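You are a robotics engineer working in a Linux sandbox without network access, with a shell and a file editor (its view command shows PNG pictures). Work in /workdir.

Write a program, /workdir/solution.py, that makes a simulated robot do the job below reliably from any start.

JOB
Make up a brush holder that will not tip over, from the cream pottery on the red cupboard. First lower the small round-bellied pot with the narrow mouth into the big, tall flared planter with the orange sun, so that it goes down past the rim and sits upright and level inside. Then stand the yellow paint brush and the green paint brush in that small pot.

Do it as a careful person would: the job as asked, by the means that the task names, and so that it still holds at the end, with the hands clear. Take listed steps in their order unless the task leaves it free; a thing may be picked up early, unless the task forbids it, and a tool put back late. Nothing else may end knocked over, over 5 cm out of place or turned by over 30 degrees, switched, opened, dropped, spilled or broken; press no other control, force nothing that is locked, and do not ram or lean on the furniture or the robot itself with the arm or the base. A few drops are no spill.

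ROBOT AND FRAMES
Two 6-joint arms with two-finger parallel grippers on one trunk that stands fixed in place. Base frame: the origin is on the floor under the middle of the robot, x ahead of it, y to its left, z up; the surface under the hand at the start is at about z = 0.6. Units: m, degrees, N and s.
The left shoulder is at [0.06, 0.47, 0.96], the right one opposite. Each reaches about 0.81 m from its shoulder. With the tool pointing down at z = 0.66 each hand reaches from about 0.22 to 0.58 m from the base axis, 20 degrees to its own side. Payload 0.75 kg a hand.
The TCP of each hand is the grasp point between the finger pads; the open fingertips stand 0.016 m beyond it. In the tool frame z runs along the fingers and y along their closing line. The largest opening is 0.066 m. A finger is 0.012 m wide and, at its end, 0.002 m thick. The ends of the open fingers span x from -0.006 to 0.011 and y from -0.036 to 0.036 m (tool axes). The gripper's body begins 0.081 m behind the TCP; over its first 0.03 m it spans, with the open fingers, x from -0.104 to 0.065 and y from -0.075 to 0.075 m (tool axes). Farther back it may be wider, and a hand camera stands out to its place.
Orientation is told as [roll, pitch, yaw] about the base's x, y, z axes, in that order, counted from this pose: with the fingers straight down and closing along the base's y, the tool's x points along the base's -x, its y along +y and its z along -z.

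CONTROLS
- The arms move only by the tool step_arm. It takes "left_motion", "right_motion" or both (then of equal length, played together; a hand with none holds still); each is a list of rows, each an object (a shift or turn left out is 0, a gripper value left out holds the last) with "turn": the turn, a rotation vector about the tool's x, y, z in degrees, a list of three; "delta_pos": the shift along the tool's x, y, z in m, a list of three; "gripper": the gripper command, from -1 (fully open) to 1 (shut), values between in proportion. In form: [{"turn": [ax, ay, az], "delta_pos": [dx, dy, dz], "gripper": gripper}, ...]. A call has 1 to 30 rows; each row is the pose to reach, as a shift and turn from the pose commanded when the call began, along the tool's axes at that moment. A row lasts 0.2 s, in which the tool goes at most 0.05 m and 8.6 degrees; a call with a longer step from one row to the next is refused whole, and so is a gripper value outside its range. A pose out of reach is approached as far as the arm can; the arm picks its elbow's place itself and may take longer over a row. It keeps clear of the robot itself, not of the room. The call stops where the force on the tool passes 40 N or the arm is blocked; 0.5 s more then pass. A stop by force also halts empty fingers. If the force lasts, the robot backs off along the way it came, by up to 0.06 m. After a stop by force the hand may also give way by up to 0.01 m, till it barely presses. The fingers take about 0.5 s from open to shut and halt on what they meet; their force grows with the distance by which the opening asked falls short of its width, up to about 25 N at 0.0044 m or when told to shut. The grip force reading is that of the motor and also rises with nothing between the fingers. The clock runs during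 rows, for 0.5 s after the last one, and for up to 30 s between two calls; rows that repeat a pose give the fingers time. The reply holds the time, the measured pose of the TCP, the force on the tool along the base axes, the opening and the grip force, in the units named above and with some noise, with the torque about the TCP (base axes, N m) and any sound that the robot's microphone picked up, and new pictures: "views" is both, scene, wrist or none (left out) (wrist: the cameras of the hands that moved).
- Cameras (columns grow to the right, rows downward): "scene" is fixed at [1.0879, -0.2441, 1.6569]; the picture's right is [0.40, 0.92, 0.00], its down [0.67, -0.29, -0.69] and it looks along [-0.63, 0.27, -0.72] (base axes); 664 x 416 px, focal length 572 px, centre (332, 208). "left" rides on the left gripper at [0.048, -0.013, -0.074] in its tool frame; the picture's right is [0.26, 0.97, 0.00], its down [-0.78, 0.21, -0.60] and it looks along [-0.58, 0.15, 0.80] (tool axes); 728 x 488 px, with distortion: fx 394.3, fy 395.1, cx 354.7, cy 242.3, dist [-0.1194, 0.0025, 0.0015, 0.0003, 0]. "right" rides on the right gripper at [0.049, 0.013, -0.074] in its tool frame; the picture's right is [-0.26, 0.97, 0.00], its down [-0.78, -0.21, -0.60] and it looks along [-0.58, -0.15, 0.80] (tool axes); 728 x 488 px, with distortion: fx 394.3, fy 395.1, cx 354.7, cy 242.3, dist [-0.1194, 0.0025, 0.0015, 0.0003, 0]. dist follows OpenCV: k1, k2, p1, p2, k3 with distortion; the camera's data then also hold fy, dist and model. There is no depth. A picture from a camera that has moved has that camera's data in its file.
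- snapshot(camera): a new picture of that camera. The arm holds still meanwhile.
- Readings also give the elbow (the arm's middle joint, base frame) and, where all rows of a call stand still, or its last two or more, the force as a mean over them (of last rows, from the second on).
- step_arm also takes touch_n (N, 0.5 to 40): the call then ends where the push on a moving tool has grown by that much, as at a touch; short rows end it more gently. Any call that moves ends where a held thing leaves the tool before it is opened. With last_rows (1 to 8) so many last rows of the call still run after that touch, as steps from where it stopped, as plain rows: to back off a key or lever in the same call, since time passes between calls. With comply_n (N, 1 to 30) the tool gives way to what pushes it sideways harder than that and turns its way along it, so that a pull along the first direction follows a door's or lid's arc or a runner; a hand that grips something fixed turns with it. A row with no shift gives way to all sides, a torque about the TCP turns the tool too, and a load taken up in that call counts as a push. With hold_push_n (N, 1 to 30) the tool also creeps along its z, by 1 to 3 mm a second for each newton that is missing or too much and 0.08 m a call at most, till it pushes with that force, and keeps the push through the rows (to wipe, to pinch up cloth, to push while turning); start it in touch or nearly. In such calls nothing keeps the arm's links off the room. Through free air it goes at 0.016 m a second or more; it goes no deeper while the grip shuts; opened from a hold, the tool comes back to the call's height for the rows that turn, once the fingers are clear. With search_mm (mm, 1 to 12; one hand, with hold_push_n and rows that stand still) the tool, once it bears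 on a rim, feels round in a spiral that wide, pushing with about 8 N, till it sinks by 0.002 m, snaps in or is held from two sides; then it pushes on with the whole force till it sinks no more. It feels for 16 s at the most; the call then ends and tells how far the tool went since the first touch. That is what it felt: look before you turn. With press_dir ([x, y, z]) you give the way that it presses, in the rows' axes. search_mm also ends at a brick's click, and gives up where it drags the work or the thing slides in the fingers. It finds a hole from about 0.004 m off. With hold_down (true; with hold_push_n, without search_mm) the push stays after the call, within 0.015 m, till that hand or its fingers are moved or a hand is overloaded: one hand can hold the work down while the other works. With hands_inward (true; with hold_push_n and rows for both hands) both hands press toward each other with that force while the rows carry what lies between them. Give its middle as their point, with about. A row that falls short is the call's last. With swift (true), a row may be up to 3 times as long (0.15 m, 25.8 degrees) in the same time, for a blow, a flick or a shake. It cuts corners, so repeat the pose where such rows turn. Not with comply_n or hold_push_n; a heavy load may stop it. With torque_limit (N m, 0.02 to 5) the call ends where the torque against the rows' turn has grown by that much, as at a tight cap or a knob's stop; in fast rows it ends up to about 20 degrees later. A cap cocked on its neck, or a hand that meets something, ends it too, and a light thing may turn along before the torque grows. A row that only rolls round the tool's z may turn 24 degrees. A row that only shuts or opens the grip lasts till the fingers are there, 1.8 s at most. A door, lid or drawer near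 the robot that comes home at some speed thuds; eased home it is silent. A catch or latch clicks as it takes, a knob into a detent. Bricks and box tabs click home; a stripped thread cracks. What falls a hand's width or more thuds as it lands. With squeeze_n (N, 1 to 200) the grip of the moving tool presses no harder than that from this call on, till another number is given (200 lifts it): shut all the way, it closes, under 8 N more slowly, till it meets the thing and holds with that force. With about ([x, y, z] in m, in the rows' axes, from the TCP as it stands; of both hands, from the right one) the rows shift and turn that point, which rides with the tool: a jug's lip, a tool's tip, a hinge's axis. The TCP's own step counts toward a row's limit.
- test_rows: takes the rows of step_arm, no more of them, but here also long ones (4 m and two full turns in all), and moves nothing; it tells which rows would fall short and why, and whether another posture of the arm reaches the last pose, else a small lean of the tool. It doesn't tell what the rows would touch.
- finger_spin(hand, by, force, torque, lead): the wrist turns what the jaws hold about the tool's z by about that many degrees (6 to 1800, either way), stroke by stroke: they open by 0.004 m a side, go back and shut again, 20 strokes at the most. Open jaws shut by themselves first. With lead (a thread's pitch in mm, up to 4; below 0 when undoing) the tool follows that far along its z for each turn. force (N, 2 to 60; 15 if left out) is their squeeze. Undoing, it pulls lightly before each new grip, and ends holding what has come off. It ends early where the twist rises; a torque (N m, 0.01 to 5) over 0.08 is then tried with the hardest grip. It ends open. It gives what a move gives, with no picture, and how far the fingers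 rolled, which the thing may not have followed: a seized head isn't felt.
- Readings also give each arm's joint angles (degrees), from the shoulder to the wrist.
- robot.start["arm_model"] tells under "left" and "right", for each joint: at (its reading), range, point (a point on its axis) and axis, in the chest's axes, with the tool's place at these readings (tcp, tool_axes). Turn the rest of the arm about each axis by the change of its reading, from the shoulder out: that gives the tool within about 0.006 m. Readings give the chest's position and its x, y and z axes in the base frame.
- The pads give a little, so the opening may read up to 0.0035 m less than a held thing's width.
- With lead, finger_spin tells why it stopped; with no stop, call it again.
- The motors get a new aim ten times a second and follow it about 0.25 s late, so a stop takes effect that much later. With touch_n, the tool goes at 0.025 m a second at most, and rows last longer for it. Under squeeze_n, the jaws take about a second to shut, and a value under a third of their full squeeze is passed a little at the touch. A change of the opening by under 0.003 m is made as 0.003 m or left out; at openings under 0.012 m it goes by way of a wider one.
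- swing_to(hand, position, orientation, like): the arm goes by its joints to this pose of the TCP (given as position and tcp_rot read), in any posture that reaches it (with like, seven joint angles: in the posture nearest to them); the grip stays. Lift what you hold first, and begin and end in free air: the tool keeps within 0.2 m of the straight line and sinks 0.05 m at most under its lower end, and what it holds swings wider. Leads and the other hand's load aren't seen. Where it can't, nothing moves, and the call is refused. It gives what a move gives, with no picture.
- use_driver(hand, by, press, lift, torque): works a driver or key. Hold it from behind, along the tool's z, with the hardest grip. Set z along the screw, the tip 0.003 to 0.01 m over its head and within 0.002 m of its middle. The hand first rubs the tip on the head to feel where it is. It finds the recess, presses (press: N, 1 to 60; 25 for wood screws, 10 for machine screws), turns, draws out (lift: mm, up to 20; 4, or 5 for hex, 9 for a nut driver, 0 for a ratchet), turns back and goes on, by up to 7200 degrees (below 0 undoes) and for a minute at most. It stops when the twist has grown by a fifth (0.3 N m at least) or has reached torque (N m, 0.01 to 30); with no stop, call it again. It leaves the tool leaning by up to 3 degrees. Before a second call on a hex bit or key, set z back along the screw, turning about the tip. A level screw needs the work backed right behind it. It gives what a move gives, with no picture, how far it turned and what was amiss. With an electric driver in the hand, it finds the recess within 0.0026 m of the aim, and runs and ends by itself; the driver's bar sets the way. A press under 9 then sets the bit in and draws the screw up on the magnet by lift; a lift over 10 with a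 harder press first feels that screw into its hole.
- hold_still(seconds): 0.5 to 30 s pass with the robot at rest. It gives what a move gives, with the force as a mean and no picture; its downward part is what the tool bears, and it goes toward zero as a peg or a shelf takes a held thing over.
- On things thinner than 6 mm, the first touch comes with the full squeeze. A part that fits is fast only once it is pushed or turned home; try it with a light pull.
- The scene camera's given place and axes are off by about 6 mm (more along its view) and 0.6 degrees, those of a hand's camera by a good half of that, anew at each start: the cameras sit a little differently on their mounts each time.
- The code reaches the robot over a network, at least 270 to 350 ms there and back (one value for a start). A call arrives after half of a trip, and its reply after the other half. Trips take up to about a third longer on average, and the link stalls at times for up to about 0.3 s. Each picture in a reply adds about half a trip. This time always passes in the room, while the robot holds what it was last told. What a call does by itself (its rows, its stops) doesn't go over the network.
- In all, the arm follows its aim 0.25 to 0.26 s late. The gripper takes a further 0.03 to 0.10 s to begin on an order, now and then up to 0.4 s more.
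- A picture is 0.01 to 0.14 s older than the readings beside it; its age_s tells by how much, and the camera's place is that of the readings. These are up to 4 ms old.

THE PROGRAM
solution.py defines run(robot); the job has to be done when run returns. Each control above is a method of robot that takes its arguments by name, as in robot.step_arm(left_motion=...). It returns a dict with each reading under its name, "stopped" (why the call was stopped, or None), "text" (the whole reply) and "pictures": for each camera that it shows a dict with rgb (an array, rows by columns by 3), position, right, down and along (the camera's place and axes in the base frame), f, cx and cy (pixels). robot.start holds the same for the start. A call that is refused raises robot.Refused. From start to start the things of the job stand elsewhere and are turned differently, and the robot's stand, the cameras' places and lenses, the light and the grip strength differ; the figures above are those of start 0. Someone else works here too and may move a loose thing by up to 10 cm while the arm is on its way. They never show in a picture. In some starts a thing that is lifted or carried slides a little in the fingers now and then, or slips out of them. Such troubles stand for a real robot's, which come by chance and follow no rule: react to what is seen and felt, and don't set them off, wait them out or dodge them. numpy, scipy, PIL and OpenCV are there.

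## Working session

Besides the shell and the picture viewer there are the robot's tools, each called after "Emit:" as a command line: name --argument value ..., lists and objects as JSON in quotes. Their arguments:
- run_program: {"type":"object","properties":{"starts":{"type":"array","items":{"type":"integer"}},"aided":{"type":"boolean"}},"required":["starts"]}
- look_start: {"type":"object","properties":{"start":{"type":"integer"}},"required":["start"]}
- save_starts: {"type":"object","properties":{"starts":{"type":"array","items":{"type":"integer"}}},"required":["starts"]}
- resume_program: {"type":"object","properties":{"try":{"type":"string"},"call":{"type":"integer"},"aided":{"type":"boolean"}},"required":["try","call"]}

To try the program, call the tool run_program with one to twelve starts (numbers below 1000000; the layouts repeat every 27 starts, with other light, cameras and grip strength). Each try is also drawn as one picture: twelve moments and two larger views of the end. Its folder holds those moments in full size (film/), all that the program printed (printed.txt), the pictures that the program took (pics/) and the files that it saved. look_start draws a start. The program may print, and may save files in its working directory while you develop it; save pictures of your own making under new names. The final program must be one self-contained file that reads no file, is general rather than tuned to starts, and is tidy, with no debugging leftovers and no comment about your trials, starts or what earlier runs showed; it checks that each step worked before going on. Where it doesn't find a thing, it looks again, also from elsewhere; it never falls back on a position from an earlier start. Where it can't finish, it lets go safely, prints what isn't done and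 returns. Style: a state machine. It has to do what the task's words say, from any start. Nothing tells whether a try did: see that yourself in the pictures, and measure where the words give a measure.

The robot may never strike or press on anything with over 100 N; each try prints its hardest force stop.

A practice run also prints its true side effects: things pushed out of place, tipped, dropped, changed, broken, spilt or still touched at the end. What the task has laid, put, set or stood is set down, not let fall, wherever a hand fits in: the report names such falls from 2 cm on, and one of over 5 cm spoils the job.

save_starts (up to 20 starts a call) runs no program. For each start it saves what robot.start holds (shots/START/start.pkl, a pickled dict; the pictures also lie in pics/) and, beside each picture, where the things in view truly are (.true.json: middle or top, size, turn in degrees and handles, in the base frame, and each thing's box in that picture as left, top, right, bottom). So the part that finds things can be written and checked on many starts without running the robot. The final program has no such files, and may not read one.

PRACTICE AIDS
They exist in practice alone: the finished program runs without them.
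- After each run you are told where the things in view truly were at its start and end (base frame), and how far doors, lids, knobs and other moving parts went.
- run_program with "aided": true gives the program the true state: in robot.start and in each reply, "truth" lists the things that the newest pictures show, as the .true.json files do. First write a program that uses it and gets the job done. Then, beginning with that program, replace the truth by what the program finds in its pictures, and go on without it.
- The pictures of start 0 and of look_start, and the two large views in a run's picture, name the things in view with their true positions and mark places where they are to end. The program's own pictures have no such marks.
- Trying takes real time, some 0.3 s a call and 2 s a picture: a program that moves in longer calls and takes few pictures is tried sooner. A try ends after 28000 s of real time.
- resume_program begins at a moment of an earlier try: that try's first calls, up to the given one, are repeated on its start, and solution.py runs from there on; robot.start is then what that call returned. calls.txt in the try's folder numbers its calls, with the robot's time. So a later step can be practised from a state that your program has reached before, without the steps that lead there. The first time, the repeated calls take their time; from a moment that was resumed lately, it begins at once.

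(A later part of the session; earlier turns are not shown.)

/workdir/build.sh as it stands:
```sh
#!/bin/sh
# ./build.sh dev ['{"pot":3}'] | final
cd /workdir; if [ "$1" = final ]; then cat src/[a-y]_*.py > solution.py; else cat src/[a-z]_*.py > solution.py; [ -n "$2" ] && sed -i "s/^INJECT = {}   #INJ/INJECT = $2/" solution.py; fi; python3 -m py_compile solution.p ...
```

View /workdir/t.png

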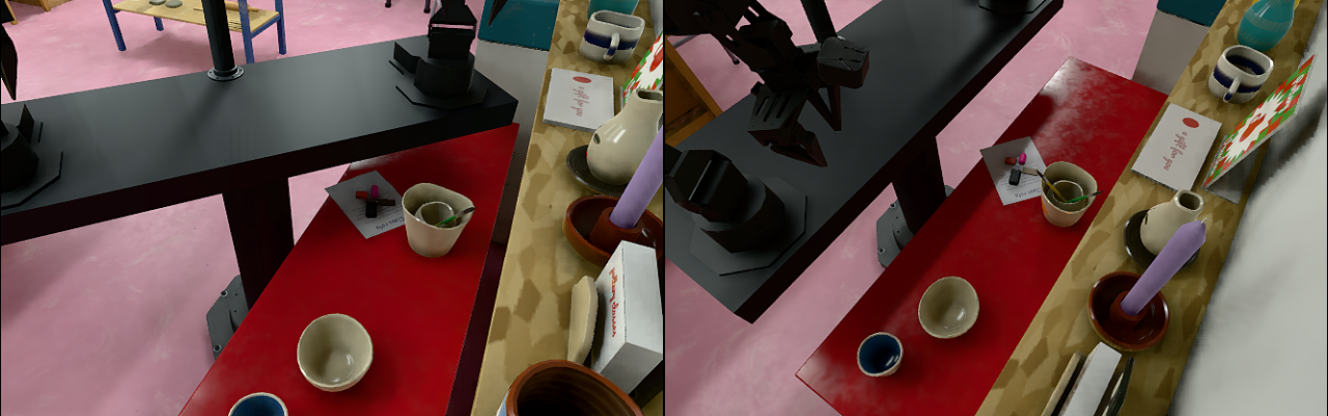

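```bash
cd /workdir && cat src/e_find.py
```

```text
# ---------------------------------------------------------------- finding things

def edge_scores(view, camera, angle, offsets, blur):
    """How well a picture shows the red ending at the top's two long edges, for each distance of the back one."""
    normal, along = heading(angle), np.arange(-0.8, 0.8, 0.01)[:, None] * heading(angle + np.pi / 2)
    behind = np.maximum(camera.p @ normal - offsets + 0.005, 0)       # from behind, the shelf hides the edge
    ends = offsets - behind * (SHELF_Z[1] - TOP) / (camera.p[2] - SHELF_Z[1]) - 0.005 * (behind > 0)

    def edge(distances, outward):
        ahead = camera.inv().apply(distances[:, None, None] * normal + along + TOP * UP)
        u, beyond = view.pixels(ahead), view.pixels(ahead + 0.05 * outward @ camera.R)
        sideways = unit(np.gradient(u, axis=1))[..., ::-1] * [1, -1]
        at = view.across(u, sideways * np.sign(((beyond - u) * sideways).sum(-1, keepdims=True)), blur)
        fall = ramp(at("glow", -1.3) - at("glow", 1.3), 0.08, 0.5) * at("red", -2.5) * (1 - 0.6 * at("dark", 2.5))
        shown = view.shows(u, 8) & (ahead[..., 2] > 0.05)
        return (fall * shown).sum(1), (ramp(view.at("glow", beyond), 0.55, 0.8) * shown).sum(1)

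    back, more_red = edge(ends, normal)
    return back - 0.5 * more_red + 0.6 * edge(offsets - TOP_DEPTH, -normal)[0]


def find_back(world, view):
    """Keeps two sight lines to where the top ends at the back, if no picture has shown that better."""
    camera = world.camera(view)
    angles, offsets = np.arange(-70, 70.1, 1) * DEG, np.arange(0.35, 0.8, 0.004)
    for blur in (2, 0):
        scores = np.array([edge_scores(view, camera, angle, offsets, blur) for angle in angles])
        i, j = np.unravel_index(scores.argmax(), scores.shape)
        angle, offset = angles[i], offsets[j]
        angles, offsets = angle + np.arange(-2, 2.1, 0.2) * DEG, offset + np.arange(-0.02, 0.021, 0.001)
    if scores.max() > (world.back_seen[0] if world.back_seen else 20):
        normal, along = heading(angle), np.outer([-0.3, 0.3], heading(angle + np.pi / 2))
        shelf = (offset - 0.005) * normal + SHELF_Z[1] * UP
        middle = shelf if (camera.p - shelf) @ normal > 0 else offset * normal + TOP * UP
        world.back_seen = scores.max(), view, camera.inv().apply(middle + along)


def back_edge(camera, sights):
    """Normal and distance of the top's back edge; a camera behind it sees the red end at the shelf."""
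    rays = sights @ camera.R.T
    a, b = camera.p + rays * (TOP - camera.p[2]) / rays[:, 2:]
    normal = unit(np.cross(b - a, UP))
    behind = max((camera.p - a) @ normal, 0)
    return normal, a @ normal + behind * (SHELF_Z[1] - TOP) / (camera.p[2] - TOP) + 0.005 * (behind > 0)


def vessel_scores(view, seen, vessel):
    """How well the vessel's silhouette fits the picture in each of these poses in the camera's frame."""
    ways = heading(np.arange(32) * np.pi / 16)[:, :2]
    ahead = seen.apply(vessel.rings[:11:2, ::2].reshape(-1, 3))
    u = view.pixels(ahead)
    centre = u.mean(1, keepdims=True)
    support = ((u - centre) @ ways.T).max(1)
    radius = (support[:, None] / np.maximum(ways @ ways.T, 1e-3)).min(2)[..., None]
    slack = 1.2 + 0.003 * view.f[0] / np.maximum(ahead[:, :, 2:].mean(1, keepdims=True), 0.03)
    inner, outer, middle = (centre + r * ways for r in (radius - slack, radius + slack, radius / 2))
    cream, beyond = view.at("cream", inner), view.at("red", outer)
    warm_in, warm_out = view.at("paint", inner, 1), view.at("paint", outer, 1, outside=1)
    paler = ramp(warm_in - 1.5 * warm_out, 0, 0.05) * (1 - view.at("dark", outer))
    score = cream * np.maximum(beyond, 0.6 * paler) - 0.3 * cream * view.at("cream", outer) * (1 - paler)
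    score = (score - 1.5 * view.at("red", inner) - view.at("red", middle)).mean(1)
    blue = view.at("blue", middle).mean(1)
    return score + (ramp(blue, 0.05, 0.25) - 0.8 if vessel.name == "cup" else -2 * blue)


def attitudes(tipped_too):
    """Poses of a vessel that rests on the top close to the origin."""
    offsets = np.arange(-4, 5, 2) / 1000
    x, y, angle, lean = grid(offsets, offsets, [0], [0])
    if tipped_too:
        more = grid(2 * offsets, 2 * offsets, np.arange(0, 360, 30) * DEG, [REST_TILTS[1]])
        x, y, angle, lean = np.hstack([[x, y, angle, lean], more])
    return fallen(np.c_[x, y], angle, lean)


def find_vessels(world, view, wanted):
    """Poses for those of the wanted vessels that the picture shows standing on the top."""
    camera = world.camera(view)
    into, spots = camera.inv(), top_points(0.006).reshape(-1, 3)
    spots = spots[world.inset(spots) > 0.01]
    spots = spots[into.apply(spots)[:, 2] > 0.1]
    options = []
    for vessel in wanted:
        nearby = attitudes(vessel.name == "pot" and world.upset)
        u = view.pixels(into.apply(spots[:, None] + vessel.rings[5, ::6] * [0.8, 0.8, 1]))
        likely = spots[(vessel.colour(view, u).mean(1) > 0.35) & (view.at("red", u).mean(1) < 0.2)]
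        scores = vessel_scores(view, into @ Pose(likely, np.eye(3)), vessel) if len(likely) else np.zeros(0)
        while len(scores) and scores.max() > 0.1:
            spot = likely[scores.argmax()]
            poses = nearby.shifted(spot * [1, 1, 0])
            fine = vessel_scores(view, into @ poses, vessel)
            options.append((fine.max(), vessel, spot, poses[fine.argmax()]))
            scores[length(likely - spot) < 0.04] = 0
    taken = [(v, world.middle(v)) for v in world.vessels() if v not in wanted]
    found = {}
    for score, vessel, spot, pose in sorted(options, key=lambda option: -option[0]):
        clear = all(length((spot - p)[:2]) > 0.7 * (vessel.radius + other.radius) for other, p in taken)
        if score > 0.42 and vessel not in found and clear:
            found[vessel] = pose
            taken.append((vessel, spot))
    return found


def mistaken_vessels(world, view):
    """The empty vessels that the picture shows elsewhere, or in whose place it shows another."""
    free = [t for t in world.things.values() if isinstance(t, Vessel) and t.on_top and not world.contents(t)]
    found = find_vessels(world, view, free).items()
    return [vessel for vessel in free if vessel.known and any(
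        (other is vessel) != (length((pose.p - world.middle(vessel))[:2]) < 0.05) for other, pose in found)]


def pot_scores(world, view, poses, blur):
    """How well a picture shows the pot's silhouette and mouth in each of these poses; `blur` is in metres."""
    pot, camera = world.things["pot"], world.camera(view)
    seen, ways = camera.inv() @ poses, heading(np.arange(24) * np.pi / 12)[:, :2]
    if seen.p[:, 2].min() < 0.06:
        return np.zeros(poses.shape)
    blur = max(round(blur * view.f[0] / seen.p[:, 2].mean()), 1)
    u = view.pixels(seen.apply(pot.rings[[0, 2, 4, 6, 8, 10], ::2].reshape(-1, 3)))
    at = view.across(np.take_along_axis(u, (u @ ways.T).argmax(1)[..., None], 1), ways, blur)
    silhouette = at("cream", -1.5) * (at("red", 1.5) - 0.2 * at("cream", 1.5)) - at("red", -1.5)
    u = view.pixels(seen.apply(pot.rings[-1, ::2]))
    at = view.across(u, ring_normals(u), blur)
    lip = np.minimum(rough_lip(at, None), 0.6) - 0.2 * at("cream", -1.5)
    return silhouette.mean(1) + ramp(pot.facing(seen), 0.1, 0.3) * lip.mean(1)


def find_attitude(world, views, spot):
    """The pose of the pot on the top near this spot, upright or on its side, that fits the pictures best."""
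    random, found = world.random, []
    for lean in REST_TILTS:
        spread = np.r_[0.012, 0.012, 2.0 * (lean > 0)]
        guesses = np.r_[spot[:2], 0] + spread * random.standard_normal((600 if lean else 200, 3))
        for blur, shrink in ((0.003, 0.3), (0.002, 0.15), (0.0012, 0.08)):
            poses = fallen(guesses[:, :2], guesses[:, 2], lean)
            scores = sum(pot_scores(world, view, poses, blur) for view in views)
            guesses = np.repeat(guesses[np.argsort(-scores)[:12]], 25, 0)
            guesses += shrink * spread * [1, 1, 0.4] * random.standard_normal(guesses.shape)
        found.append((scores.max() - 0.03 * len(views) * (lean > 0), poses[scores.argmax()]))
    return max(found, key=lambda pair: pair[0])


def find_nested(world, view):
    """The pose of the pot if the picture shows its mouth inside the planter, or None."""
    pot, planter, camera = world.things["pot"], world.things["planter"], world.camera(view)
    into, random, middle = camera.inv(), world.random, 0.042
    centre = world.where(planter).p + (FLOOR + middle) * UP
    if not view.shows(view.pixels(into.apply(centre[None] + 0.04 * UP)), 20)[0] or into.apply(centre[None])[0, 2] < 0.1:
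        return None
    scale = view.f[0] / length(centre - camera.p)
    spread = np.r_[0.004, 0.004, 0.002, 0.3, 0.3, 0]
    guesses = random.standard_normal((3000, 6)) * spread * random.uniform(0.1, 1.5, (3000, 1))
    for blur in np.round(np.maximum(scale * np.array([0.002, 0.0015, 0.001]), 1)):
        poses = Pose(centre + guesses[:, :3], rot(guesses[:, 3:])) @ Pose(-middle * UP, np.eye(3))
        ring = poses.apply(pot.rings[-1, ::2])
        u = view.pixels(into.apply(ring))
        score = rough_lip(view.across(u, unit(u - u.mean(1, keepdims=True)), blur), None)
        order = np.argsort(-score.sum(1))[:60]
        plain = ~world.hidden(ring[order].reshape(-1, 3), camera.p, view, but=pot).reshape(len(order), -1)
        score = (np.minimum(score[order], 0.6) * plain).mean(1) - 0.1 * length(guesses[order, 3:])
        best = poses[order[score.argmax()]]
        guesses = np.repeat(guesses[order[np.argsort(-score)[:10]]], 80, 0)
        guesses += random.standard_normal(guesses.shape) * spread * np.r_[[0.25] * 3, [0.12] * 3]
    return best if score.max() > 0.36 else None


def find_lying(world, view, brush):
    """The pose of a brush that the picture shows lying on the top, or None."""
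    camera = world.camera(view)
    into, points = camera.inv(), top_points(0.002, TOP + Brush.RADIUS)
    ahead = into.apply(points)
    u = view.pixels(ahead)
    paint = view.at("paint", u).astype("f4")
    ridge = cv2.morphologyEx(paint, cv2.MORPH_TOPHAT, np.ones((11, 11), "u1"))
    ground = cv2.blur(view.at("ground", u).astype("f4"), (13, 13))
    mask = (ridge > 0.2) & (paint > 0.3) & (ground > 0.2) & (ahead[..., 2] > 0.03) & (world.inset(points) > -0.03)
    count, labels = cv2.connectedComponents(cv2.dilate(mask.astype("u1"), np.ones((3, 3), "u1")))
    s = np.arange(-0.02, 0.2, 0.004)
    handle, head = (s > 0.002) & (s < Brush.HANDLE - 0.002), (s > Brush.HANDLE + 0.002) & (s < Brush.LENGTH - 0.008)
    outside = (s < -0.002) | (s > Brush.LENGTH + 0.002)
    best = 14, None
    for label in range(1, count):
        member = mask & (labels == label)
        part = points[member]
        if len(part) < 12 or (np.mean(view.at("green", u[member]) > 0.25) > 0.1) != (brush.name == "green"):
            continue
        scale = view.f[0] / ahead[member][:, 2].mean()
        if np.percentile(view.at("vivid", u[member]), 80) < min(0.25 + 0.0003 * scale, 0.55):
            continue
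        centre = part.mean(0)
        line = np.linalg.svd(part - centre, full_matrices=False)[2][0]
        for way in (line, -line):
            starts = centre - np.arange(0, Brush.HANDLE, 0.002)[:, None] * way
            trace = starts[:, None] + s[:, None] * way
            on, left, right = (view.pixels(into.apply(trace + k * np.cross(UP, way))) for k in (0, 0.012, -0.012))
            plain = ~world.hidden(trace.reshape(-1, 3), camera.p, view).reshape(trace.shape[:2]) & view.shows(on)
            colour = ramp(view.at("paint", on) - np.maximum(view.at("paint", left), view.at("paint", right)), 0.1, 0.3)
            red = view.at("red", on) * (1 - colour)
            flanked = np.minimum(view.at("red", left), view.at("red", right))
            score = handle * (colour - red) + head * (0.6 * flanked * (1 - red) - 0.3 * red - 1.5 * colour) \
                + outside * (0.3 * red - colour)
            score = (score * plain).sum(1)
            if score.max() > best[0]:
                best = score.max(), lying(starts[score.argmax()] + way * Brush.LENGTH / 2, bearing(way))
    return best[1]


def brush_scores(world, view, brush, poses, hidden_too=False):
    """How well the picture shows a brush's handle and bristles, and no more of them, in each of these poses."""
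    s = np.r_[np.linspace(6, 124, 20), -20, -12, -5, 135, 142, 149, 160, 166, 172, 186, 193] / 1000
    handle_weights, bristle_weights = np.repeat([1, -1, -2, 0], [20, 3, 3, 5]), np.repeat([0, 1.5, -2], [26, 3, 2])
    points = poses.apply(s[:, None] * UP)
    ahead = view.fitted.inv().apply(points)
    u = view.pixels(ahead)
    at = view.across(u, unit(u[:, 19:20] - u[:, :1])[..., ::-1] * [1, -1])
    core, aside = at(brush.name, 0), 2 + 1.7 * brush.thickness(s) * view.f[0] / np.maximum(ahead[..., 2], 0.03)
    handle = ramp(core - np.maximum(at(brush.name, aside), at(brush.name, -aside)), 0.015, 0.08) * ramp(core, 0.35, 0.5)
    bristles = ramp(np.minimum(at("shade", aside), at("shade", -aside)) - at("shade", 0), 0.5, 1.5)
    if not hidden_too:
        handle[:, :20] *= ~world.hidden(points[:, :20].reshape(-1, 3), view.fitted.p, view, margin=0).reshape(-1, 20)
    spread_out = np.minimum(length(u[:, 19] - u[:, 0]) / (5 * aside[:, :20].mean(1)), 1)
    return spread_out * (handle @ handle_weights + bristles @ bristle_weights) / 22


def standing_poses(world):
    """Poses of a brush with its foot in the pot and leaning on its rim."""
    pot = world.things["pot"]
    x, y, toward = grid(*[np.arange(-0.032, 0.033, 0.004)] * 2, np.arange(0, 360, 4) * DEG)
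    foot = np.c_[x, y, FLOOR + 0.001 + np.maximum(np.hypot(x, y) - 0.026, 0)]
    axis = unit((pot.mouth - Brush.RADIUS) * heading(toward) + pot.height * UP - foot)
    return (world.where(pot) @ pointing(foot, axis))[np.hypot(x, y) < 0.034]


def stray_poses(world, views, brush, vessel):
    """Likely poses of a brush anywhere about a vessel, from the places in which the pictures agree on its colour."""
    random, side, votes = world.random, np.arange(-0.15, 0.15, 0.003), 0
    points = world.where(vessel).p + np.stack(grid(side, side, np.arange(0.003, 0.19, 0.003)), -1)
    for view in views:
        size = 9 if view.camera == "scene" else 27
        ridge = cv2.morphologyEx(view.maps[brush.name], cv2.MORPH_TOPHAT, np.ones((size, size), "u1"))
        u = view.pixels(view.fitted.inv().apply(points))
        votes += ramp(sample(ridge, u), 0.08, 0.25) * ramp(view.at(brush.name, u), 0.35, 0.55)
    a, b = points[random.choice(np.argsort(-votes)[:400], (2, 4000))]
    axis = unit(a - b + 1e-6)
    middle = a + axis * random.uniform(-0.06, 0.06, (len(a), 1))
    for spread in (1, 0.6, 0.3, 0.15):
        poses = pointing(middle - axis * Brush.HANDLE / 2, axis)
        best = np.repeat(np.argsort(-sum(brush_scores(world, view, brush, poses, True) for view in views))[:20], 50)
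        shift, slide, turn = spread * random.standard_normal((3, len(best), 3))
        middle, axis = middle[best] + 0.003 * shift + 0.012 * slide[:, :1] * axis[best], unit(axis[best] + 0.06 * turn)
    return poses


def stands_in_pot(world, pose):
    pot = world.things["pot"]
    local = world.where(pot).inv() @ pose
    crossing = local.p + local.axis * (pot.height - local.p[2]) / max(local.axis[2], 0.1)
    return local.axis[2] > 0.6 and local.p[2] < 0.03 and max(length(local.p[:2]), length(crossing[:2])) < pot.radii[-1]


def locate_brush(world, views, brush, vessel):
    """Finds a brush in the pot or astray at a vessel; returns how many of the pictures show it."""
    def fit(poses):
        poses = poses[np.argsort(-sum(brush_scores(world, view, brush, poses, True) for view in views))[:200]]
        scores = np.array([brush_scores(world, view, brush, poses) for view in views])
        best = scores.sum(0).argmax()
        return poses[best], np.sort(scores[:, best])[::-1]

    pot, pose, scores = world.things["pot"], None, np.zeros(2)
    if pot.inside is vessel:
        pose, scores = fit(standing_poses(world))
    if sum(view.camera != "scene" for view in views) > 1:
        stray, better = fit(stray_poses(world, views, brush, vessel))
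        if better[1] > 0.4 and better.sum() > 1.25 * scores.sum():
            pose, scores = stray, better
    if scores[0] < 0.55 and scores.sum() < 0.9:
        return 0
    if max(pose.p[2], (pose.p + Brush.LENGTH * pose.axis)[2]) < TOP + 0.016:
        world.put_on_top(brush, pose, 0.004)
    else:
        world.put_inside(brush, pose, pot if pot.inside is vessel and stands_in_pot(world, pose) else vessel)
    for view in views:
        world.update(view, [brush])
    return max((scores > 0.3).sum(), 1)


def is_misread(world, view, brush):
    """Whether a lying brush goes on beyond what is taken for its handle's end, or has paint for a ferrule."""
    points = np.array([(0, y, s) for y in (0, -0.01, 0.01) for s in np.linspace(-0.008, -0.022, 5)])
    u, ok, _ = world.visible(view, brush, points)
    red, left, right = view.at("red", u).reshape(3, -1)
    overshoot = np.mean(ok[:5] * (1 - red) * (1 - view.at("dark", u[:5])) * left * right)
    u, ok, _ = world.visible(view, brush, np.linspace(0.138, 0.15, 3)[:, None] * UP)
    return overshoot > 0.7 or np.mean(ok * brush.colour(view, u)) > 0.85


def has_gone(world, view, thing):
    """Whether the picture shows the bare top where the thing should be, or a brush the other way round."""
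    colour, bare, _ = world.evidence(view, thing)
    return bare > 0.12 and bare > 0.2 * colour or isinstance(thing, Brush) and is_misread(world, view, thing)


def blot_out_arms(world, view):
    """Keeps the arms, which may mirror the red top, from being taken for bare top."""
    into = world.camera(view).inv()
    for hand, reading in view.readings.items():
        centres, radii = arm_spheres(hand, reading.q + world.x[world.at[hand, "joints"]], reading.width + 0.018)
        ahead = into.apply(centres)
        drawn = (ahead[:, 2] > radii) & (np.arange(len(radii)) >= FINGER_SPHERES // 2)
        for u, size in zip(view.pixels(ahead[drawn]), 1.2 * view.f[0] * radii[drawn] / ahead[drawn, 2]):
            cv2.circle(view.maps["bare"], (round(u[0]), round(u[1])), round(size), 0, -1)


def observe(world, view):
    """Takes in a picture: refines what is known, drops what has gone and finds what is missing."""
    things, pot, planter = world.things.values(), world.things["pot"], world.things["planter"]
    if view.camera != "scene":
        fingers = world.fingers[view.camera]
        world.redraw(view.camera, 0.1)
        if view.readings[view.camera].width > 0.02:
            world.update(view, [fingers])
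        fingers.blot_out(view, world.camera(view).inv() @ world.where(fingers, view))
    blot_out_arms(world, view)
    if world.back_seen is None:
        find_back(world, view)
    if world.back_seen:
        world.back = back_edge(world.camera(world.back_seen[1]), world.back_seen[2])
    before, doubtful, fresh = (world.x.copy(), world.P.copy()), [], {}

    def fit():
        world.x, world.P = before[0].copy(), before[1].copy()
        for thing in doubtful:
            world.loosen(thing, [0.005, 0.005, 0])
        for thing, (pose, vessel) in fresh.items():
            world.forget(thing)
            if vessel:
                world.put_inside(thing, pose, vessel)
            else:
                world.put_on_top(thing, pose, 0.01)
        return world.update(view, [t for t in things if t.known])

    def adopt(poses, vessel=None):
        poses = {thing: (pose, vessel) for thing, pose in poses.items() if pose is not None}
        fresh.update(poses)
        return fit() if poses else matched

    matched = fit()
    gone = [t for t in things if t.known and t.on_top and has_gone(world, view, t)]
    if gone == [planter]:
        doubtful += gone + world.contents(planter)
        matched = fit()
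        gone = [planter] if has_gone(world, view, planter) else []
    if planter in gone:
        world.lost_at = world.where(planter).p
    if gone:
        for thing in gone + [t for vessel in gone for t in world.contents(vessel)]:
            world.forget(thing)
        world.bare[:] = False
        matched = fit()
    if world.back is not None:
        matched = adopt(find_vessels(world, view, [t for t in things if isinstance(t, Vessel) and not t.known]))
        if planter.known and not pot.known:
            matched = adopt({pot: find_nested(world, view)}, planter)
        matched = adopt({t: find_lying(world, view, t) for t in things if isinstance(t, Brush) and not t.known})
    view.fitted, view.matched = world.camera(view), matched
    ahead = view.fitted.inv().apply(CELLS)
    if view.camera == "scene" or view.matches() > 40:
        world.bare |= (view.at("bare", view.pixels(ahead), 2) > 0.95) & (ahead[..., 2] > 0.05)
```

```bash
cd /workdir && cat src/g_plan.py
```

```text
# ---------------------------------------------------------------- choice of hand, grip and place

POT_OPEN, POT_LOOSE, BRUSH_OPEN = 0.034, 0.018, 0.032
POT_LEAN = 19 * DEG                # how the pot's wall leans in at the rim
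TIP_CORNERS = np.array([[0.0076, 0, 0.0175], [-0.0021, 0, 0.0168]])
RELAY_COST = 2.5
SLIDES = (0.022, 0.036)            # how far the planter may be slid to make room

# `relay` is where the thing is to rest on the top if it cannot go straight to its goal.
Plan = namedtuple("Plan", "hand thing grip spin relay cost push", defaults=[False])


def spun(angle):
    return Pose(np.zeros(3), axis_rot(2, angle))


def backed(poses, distance):
    return poses.shifted(-distance * poses.axis)


def is_pottery(thing):
    return isinstance(thing, Vessel)


def lies_flat(thing):
    return not is_pottery(thing) and thing.inside is None


def lies_tipped(thing):
    return is_pottery(thing) and thing.on_top and is_tipped(thing.pose)


def opening(thing):
    if is_pottery(thing):
        return POT_LOOSE if thing.inside else POT_OPEN
    return BRUSH_OPEN


def grips(thing):
    """Tool poses in the thing's frame with their costs, and whether each will do for the last step."""
    if is_pottery(thing):
        widest = 49 if lies_tipped(thing) else 28
        pitch, side = grid(np.arange(-widest, widest + 1, 7) * DEG, [0, np.pi])
        lean = POT_LEAN if thing.name == "pot" else -10 * DEG
        R = axis_rot(1, np.pi - lean) @ axis_rot(2, side + np.pi / 2) @ axis_rot(1, pitch)
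        depth = 0.003 - 0.007 * ramp(np.abs(pitch), 28 * DEG, 49 * DEG)      # a slanted finger would ride on the rim
        p = np.c_[thing.radii[-1] - WALL / 2 + depth * np.sin(lean), 0 * depth, thing.height - depth]
        return Pose(p, R), (pitch / (25 * DEG)) ** 2, np.abs(pitch) < 30 * DEG
    station, pitch, flip = grid([0.03, 0.055, 0.08, 0.105, 0.122, 0.14], np.arange(-35, 36, 10) * DEG, [0, np.pi])
    R = axis_rot(1, np.pi / 2 + pitch) @ axis_rot(2, flip + np.pi)
    depth = (TIP_CORNERS @ np.swapaxes(R, 1, 2))[..., 0]
    overlap = 2 * Brush.RADIUS if thing.inside else Brush.RADIUS
    along = (depth.max(1) - overlap - 0.003 * R[:, 0, 0]) / R[:, 0, 2]
    held = np.stack([np.full_like(along, 0.003), 0 * along, along], -1)
    poses = Pose(station[:, None] * UP - (R @ held[..., None])[..., 0], R)
    costs = ((station - 0.118) / 0.07) ** 2 + (pitch / (38 * DEG)) ** 4 + 0.2 * (flip > 0)
    return poses, costs, (station > 0.1) & (flip == 0)


def spins(thing, step=10):
    """Turns about the thing's own axis that leave it as it is, and what they cost."""
    if is_pottery(thing):
        angles = np.arange(0, 360, step) * DEG
        return angles, 0 * angles
    if thing.inside and step <= 10:
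        angles = np.arange(-105, 106, 15) * DEG
        return angles, (angles / (70 * DEG)) ** 2
    angles = np.array([0, -10, 10, -19, 19, -27, 27, -34, 34] if step <= 10 else [0, -12, 12]) * DEG
    return angles, (angles / (16 * DEG)) ** 2 + (angles / (28 * DEG)) ** 10


def resting(thing, pose):
    """The pose of a thing at rest, with a brush's spin set to zero."""
    return pose if is_pottery(thing) else pointing(pose.p, pose.axis)


def hover(thing, tools):
    """Where the open hand waits above a grip."""
    return tools.shifted(way_up(tools)) if lies_flat(thing) else backed(tools, 0.055)


def way_up(tools):
    """The shift that takes the hand off the top: straight up or, close to the beam, out from under it."""
    return 0.055 * UP + ramp(tools.p[..., :1], BEAM_FRONT + 0.08, BEAM_FRONT + 0.04) * [0.04, 0, -0.027]


def top_stages(thing, tools):
    touch = (thing, "top")
    return [(tools, opening(thing), None, touch), (hover(thing, tools), opening(thing), None, ()),
            (tools.shifted(0.55 * way_up(tools)), 0.008, None, touch)]


def goal_vessel(world, thing):
    return world.things["planter" if is_pottery(thing) else "pot"]


def goal_poses(world, thing):
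    """Poses in which the thing may be let go at the end, and what they cost."""
    vessel = goal_vessel(world, thing)
    floor = world.where(vessel).p + FLOOR * UP
    if is_pottery(thing):
        angles, costs = spins(thing)
        return Pose(floor, axis_rot(2, angles)), costs
    toward, lean, aside, spin = grid(np.arange(0, 360, 15) * DEG, np.array([12, 22, 30]) * DEG, [0, -0.012, 0.012],
                                     np.arange(-120, 121, 30) * DEG)
    ahead = np.sqrt((vessel.mouth - 0.011) ** 2 - aside ** 2) - (vessel.height - FLOOR) * np.tan(lean)
    foot = ahead[:, None] * heading(toward) + aside[:, None] * heading(toward + np.pi / 2) + 0.004 * UP
    poses = Pose(floor + foot, axis_rot(2, toward) @ axis_rot(1, lean) @ axis_rot(2, spin + np.pi))
    costs = 0.3 * ((lean - 19 * DEG) / (12 * DEG)) ** 2 + 0.15 * (aside != 0)
    if any(isinstance(t, Brush) and t.inside for t in world.things.values()):
        return poses, costs
    keep = aside == 0              # the first brush had better lean away from where the hands come from
    return poses[keep], (costs + 1.5 * ramp(np.abs(spin), 90 * DEG, 20 * DEG))[keep]


def goal_rise(world, thing, poses):
    """The shift from goal poses to where the thing waits over the vessel's middle, clear of the planter."""
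    return (world.where(goal_vessel(world, thing)).p - poses.p) * [1, 1, 0] + 0.125 * UP


def goal_costs(space, thing, poses, grip):
    """Cost of each goal pose with each grip, as grips by poses. Plans keep a margin that a held thing may use up."""
    spare = 0.003 * (thing.hand is not None)
    tools, rise = poses[None] @ grip[:, None], goal_rise(space.world, thing, poses)
    if is_pottery(thing):
        return space.cost([(tools, POT_LOOSE, None, ()), (tools.shifted(rise), 0.006, None, ()),
                           (backed(tools, 0.03), POT_LOOSE, None, ())], least=-0.001 - spare)
    costs = space.cost([(tools, BRUSH_OPEN, None, ()), (tools.shifted(rise), 0.008, None, ()),
                        (tools.shifted(0.2 * rise), 0.008, None, ()), (tools.shifted(0.45 * rise), 0.008, None, ()),
                        (backed(tools, 0.06), BRUSH_OPEN, None, ())], least=0.002 - spare)
    shaft = np.concatenate([poses.shifted(k * rise).apply(thing.spheres()[0]) for k in np.arange(0, 0.9, 0.06)], 1)
    for other, into in space.things:
        if not is_pottery(other):
            costs += 2 * ramp(other.gap(shaft @ into.R.T + into.p).min(1) - Brush.RADIUS, 0.008, -0.004)
    return costs


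def footprint(thing, poses):
    if is_pottery(thing):
        return poses.apply(np.vstack([thing.rings[5, ::4], [0, 0, 0]]))
    return poses.apply(np.array([(0, y, s) for s in np.arange(0, 0.181, 0.02) for y in (-0.012, 0.012)]))


def room_on_top(world, thing, poses):
    """How far the thing, standing in each of these poses, is from the top's edges and the other things."""
    points = footprint(thing, poses)
    room = world.inset(points).min(1)
    for other in world.things.values():
        if other.known and other.on_top and other is not thing:
            if is_pottery(other):
                gap = length((points - world.middle(other))[..., :2]) - other.radius
            else:
                gap = other.gap(world.where(other).inv().apply(points * [1, 1, 0] + TOP * UP))
            room = np.minimum(room, gap.min(1))
    return room


def free_spots(world, thing):
    """Poses on the bare top in which the thing can be set down for another grip, and what they cost."""
    spots, here = top_points(0.025).reshape(-1, 3), world.middle(thing)
    spots = spots[(world.inset(spots) > 0.03) & (length((spots - here)[:, :2]) < 0.45)]
    if is_pottery(thing):
        poses, margin = Pose(spots, np.eye(3)), 0.012
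    else:
        i, angle = grid(np.arange(len(spots)), np.arange(0, 360, 30) * DEG)
        poses, margin = lying(spots[i], angle), 0.008
    points, room = footprint(thing, poses), room_on_top(world, thing, poses)
    covered_by_it = (length((points - here)[..., :2]) < 0.06) & thing.on_top
    keep = (room > margin) & (world.is_bare(points) | covered_by_it).all(1)
    return poses[keep], ramp(room[keep], margin + 0.025, margin)


def top_costs(space, thing, poses, grip, step=10):
    """Cost of each grip with each spin for a thing that rests in these poses, as poses by grips by spins."""
    angles, costs = spins(thing, step)
    tools = poses[:, None, None] @ spun(angles)[None, None] @ grip[None, :, None]
    return space.cost(top_stages(thing, tools), -0.001 if thing.inside else 0.002) + costs


def pick_costs(world, thing, hand, avoid=()):
    """Cost of taking the thing where it is, as grips by spins. `avoid` lists (hand, tool pose) that failed."""
    grip, grip_costs, _ = grips(thing)
    here = resting(thing, world.where(thing))
    costs = top_costs(Space(world, hand, other_arm=False), thing, here[None], grip)[0] + grip_costs[:, None]
    tools = here @ spun(spins(thing)[0])[None] @ grip[:, None]
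    for tried in (pose for tried_hand, pose in avoid if tried_hand == hand):
        costs += 2 * ramp(length(tools.p - tried.p) / 0.04 + length(tools.R - tried.R).sum(-1) / 1.5, 1, 0)
    return costs


def finish_costs(world, thing, hand):
    """Cost of bringing the thing to its goal with each grip."""
    grip, _, final = grips(thing)
    goals, extra = goal_poses(world, thing)
    costs = np.full(len(final), np.inf)
    costs[final] = (goal_costs(Space(world, hand, thing, other_arm=False), thing, goals, grip[final]) + extra).min(1)
    return costs


def choose_plan(world, thing, avoid=(), misfits=()):
    """The cheapest way to get a thing to its goal, if need be by setting it down on the way.

    `misfits` lists the pushes that were made and the plans whose grip turned out not to suit the goal.
    """
    (grip, grip_costs, _), angles = grips(thing), spins(thing)[0]
    picks = {hand: pick_costs(world, thing, hand, avoid) for hand in HANDS}
    finish = {hand: finish_costs(world, thing, hand) for hand in HANDS}
    for plan in misfits:
        finish[plan.hand] += 2 * (length(grip.R - plan.grip.R).sum(-1) < 0.01)
    plans = []
    for hand in HANDS:
        total = picks[hand] + finish[hand][:, None]
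        g, s = np.unravel_index(total.argmin(), total.shape)
        plans.append(Plan(hand, thing, grip[g], angles[s], None, total[g, s]))
    if min(plan.cost for plan in plans) > RELAY_COST + 1:
        spots, spot_costs = free_spots(world, thing)
        spaces = {hand: Space(world, hand, without=thing, other_arm=False) for hand in HANDS}
        onward = np.full(len(spot_costs), np.inf)
        for hand in HANDS:
            good = cheapest(finish[hand] + grip_costs, 6)
            costs = top_costs(spaces[hand], thing, spots, grip[good], 20).min(2) + (finish[hand] + grip_costs)[good]
            onward = np.minimum(onward, costs.min(1, initial=np.inf))
        near = cheapest(onward + spot_costs, 400)
        for hand in HANDS:
            good = cheapest(picks[hand].min(1), 24)
            total = top_costs(spaces[hand], thing, spots[near], grip[good], 20).min(2) + picks[hand].min(1)[good] \
                + (onward + spot_costs)[near, None] + RELAY_COST
            if total.size:
                i, g = np.unravel_index(total.argmin(), total.shape)
                plans.append(Plan(hand, thing, grip[good[g]], angles[picks[hand][good[g]].argmin()],
                                  spots[near[i]], total[i, g]))
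    if lies_tipped(thing):
        plans.append(choose_push(world, 3 * sum(plan.push for plan in misfits)))
    return best_plan(plans)


def hardship(world, things):
    """How hard it is to pick up the things and to bring the first to its goal, with the best hand for each."""
    costs = [min(pick_costs(world, thing, hand).min() for hand in HANDS) for thing in things]
    costs.append(min((finish_costs(world, things[0], hand) + grips(things[0])[1]).min() for hand in HANDS))
    return np.minimum(costs, 15).sum()


def choose_slide(world, things, moved):
    """A plan that slides the planter a little, if that makes it much easier to deal with the things."""
    planter = world.things["planter"]
    (grip, grip_costs, _), angles, here = grips(planter), spins(planter)[0], world.where(planter)
    ways, distances = grid(np.arange(0, 360, 30) * DEG, SLIDES)
    shifts = distances[:, None] * heading(ways)
    spots = here.shifted(shifts)
    leading = spots.p[:, None] + planter.radii[0] * heading(ways[:, None] + np.linspace(-1, 1, 9))
    extra = 40 * distances + 3 * (1 - world.is_bare(leading).mean(1))
    extra[(room_on_top(world, planter, spots) < 0) | (length(shifts + moved) > SLIDES[-1] + 0.002)] = np.inf
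    offsets = angles - ways[:, None]
    extra = (extra[:, None] + 8 * np.sin(offsets) ** 2 + (np.cos(offsets) < 0))[:, None] + grip_costs[:, None]
    load = [planter] + world.contents(planter)
    best = Plan(None, planter, None, None, None, hardship(world, things) - 1)
    starts = {hand: top_costs(Space(world, hand, other_arm=False), planter, here[None], grip)[0] for hand in HANDS}
    for i in np.flatnonzero(np.isfinite(extra).any((1, 2))):
        poses = [t.pose for t in load]
        for thing in load:
            thing.pose = thing.pose.shifted(shifts[i])
        after = hardship(world, things)
        for hand in HANDS:
            there = top_costs(Space(world, hand, other_arm=False), planter, spots[i][None], grip)[0]
            costs = after + extra[i] + (starts[hand] + there) / 2
            g, s = np.unravel_index(costs.argmin(), costs.shape)
            if costs[g, s] < best.cost:
                best = Plan(hand, planter, grip[g], angles[s], spots[i], costs[g, s])
        for thing, pose in zip(load, poses):
            thing.pose = pose
    return best if best.hand else None


def righting_stroke(pose):
    """For a pot on its side: the way of a push on the top of its rim, and where the pot then stands.

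    The fingers rise faster than the rim, so that their friction lifts it instead of holding it down.
    """
    ahead = heading(bearing(pose.axis))
    pivot = pose.apply(np.array([[0.03, 0, 0]]))[0] * [1, 1, 0] + TOP * UP
    angles = np.array([tilt(pose), 52 * DEG, 26 * DEG]) - 39 * DEG
    rim = 0.103 * np.c_[np.sin(angles), np.cos(angles)]
    way = pivot + (rim + [[0.026, -0.009], [0.008, 0.003], [0.006, 0.004]]) @ [ahead, UP]
    return way, Pose(pivot - 0.03 * ahead, np.eye(3))


def choose_push(world, handicap):
    """A plan that tips the fallen pot back onto its base with the fingertips, or None."""
    pot, pose = world.things["pot"], world.where(world.things["pot"])
    way, upright = righting_stroke(pose)
    room = room_on_top(world, pot, upright[None])[0]
    if world.inset(upright.p) < 0.035 or room < -0.028:
        return None
    pitch, roll, flip = grid(np.arange(-27, 37, 9) * DEG, np.arange(-24, 25, 8) * DEG, [0, np.pi])
    R = axis_rot(2, bearing(pose.axis)) @ axis_rot(1, np.pi + pitch) @ axis_rot(0, roll) @ axis_rot(2, flip)
    tools, plans = Pose(way[0], R), []
    extra = ((pitch - 9 * DEG) / (24 * DEG)) ** 2 + (roll / (16 * DEG)) ** 2 + handicap
    extra += 10 * ramp(room, -0.008, -0.028) + 6 * (1 - world.is_bare(footprint(pot, upright)).mean())
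    for hand in HANDS:
        costs = extra + Space(world, hand, other_arm=False).cost(top_stages(pot, tools))
        costs += Space(world, hand, pot, other_arm=False).cost([(Pose(p, R), POT_OPEN, None, ()) for p in way])
        plans += [Plan(hand, pot, pose.inv() @ tools[i], 0, upright, costs[i], True) for i in cheapest(costs, 1)]
    return best_plan(plans)


def best_plan(plans):
    return min((plan for plan in plans if plan and np.isfinite(plan.cost)), key=lambda plan: plan.cost, default=None)


def cheapest(costs, count):
    order = np.argsort(costs)[:count]
    return order[np.isfinite(costs[order])]


def choose_view(world, hand, targets, steep=False, avoid=()):
    """A posture from which the hand's camera sees the target points, not from the places in `avoid`, or None."""
    random, count = world.random, 4000
    space, centre = Space(world, hand), targets.mean(0)
    size = length(targets - centre).max()
    slant = np.sqrt(random.uniform(0, 1, count)) * (30 if steep else 50) * DEG
    R = axis_rot(2, random.uniform(-np.pi, np.pi, count)) @ axis_rot(1, np.pi - slant) \
        @ axis_rot(2, random.uniform(-np.pi, np.pi, count))
    distance = random.uniform(0.16, 0.34, count) + size
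    cameras = Pose(centre - distance[:, None] * R[..., 2], R @ axis_rot(0, -10 * DEG))
    q = inverse(hand, cameras @ world.mounts[hand].inv())
    keep = np.flatnonzero(space.slack(q).min(1) > 4 * DEG)[:500]
    keep = keep[space.clearance(q[keep], FULL_OPEN) > 0.04]
    costs = slant[keep] / 0.5 + distance[keep] / 0.25 + length((q[keep] - world.joints(hand)) * REACH) / 0.35
    for eye in avoid:
        costs += 3 * ramp(length(cameras.p[keep] - eye), 0.12, 0.03)
    best = [(cost + 4 * world.hidden(targets, cameras.p[i]).mean(), i)
            for cost, i in sorted(zip(costs, keep))[:40]]
    return q[min(best)[1]] if best else None


def choose_park(world, hand, eye):
    """A posture over the beam that leaves the top to the other arm and to the scene camera at `eye`."""
    side, space = 1 if hand == "left" else -1, Space(world, hand)
    waist, shoulder, elbow = grid(np.arange(-90, 91, 15) * DEG, np.array([-60, -45, -30]) * DEG,
                                  np.array([25, 40, 55]) * DEG)
    q = np.stack([waist, shoulder, elbow, 0 * waist, np.minimum(80 * DEG - shoulder - elbow, 100 * DEG), 0 * waist], -1)
    points, radii = arm_spheres(hand, q, FULL_OPEN)
    costs = length((q - world.joints(hand)) * REACH) - 4 * np.minimum((side * points[..., 1]).min(1), 0.3)
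    for thing in world.things.values():
        if thing.known:
            ray = unit(world.where(thing).p - eye)
            miss = length(np.cross(points - eye, ray)) - radii
            costs += (0.3 if thing.name in ("bowl", "cup") else 1) * ramp(miss.min(1), 0.06, 0)
    costs[space.clearance(q, FULL_OPEN) < 0.04] = np.inf
    return [q[i] for i in cheapest(costs, 4)]
```

```bash
cd /workdir && ./build.sh dev
```

```text
2519 solution.py
```

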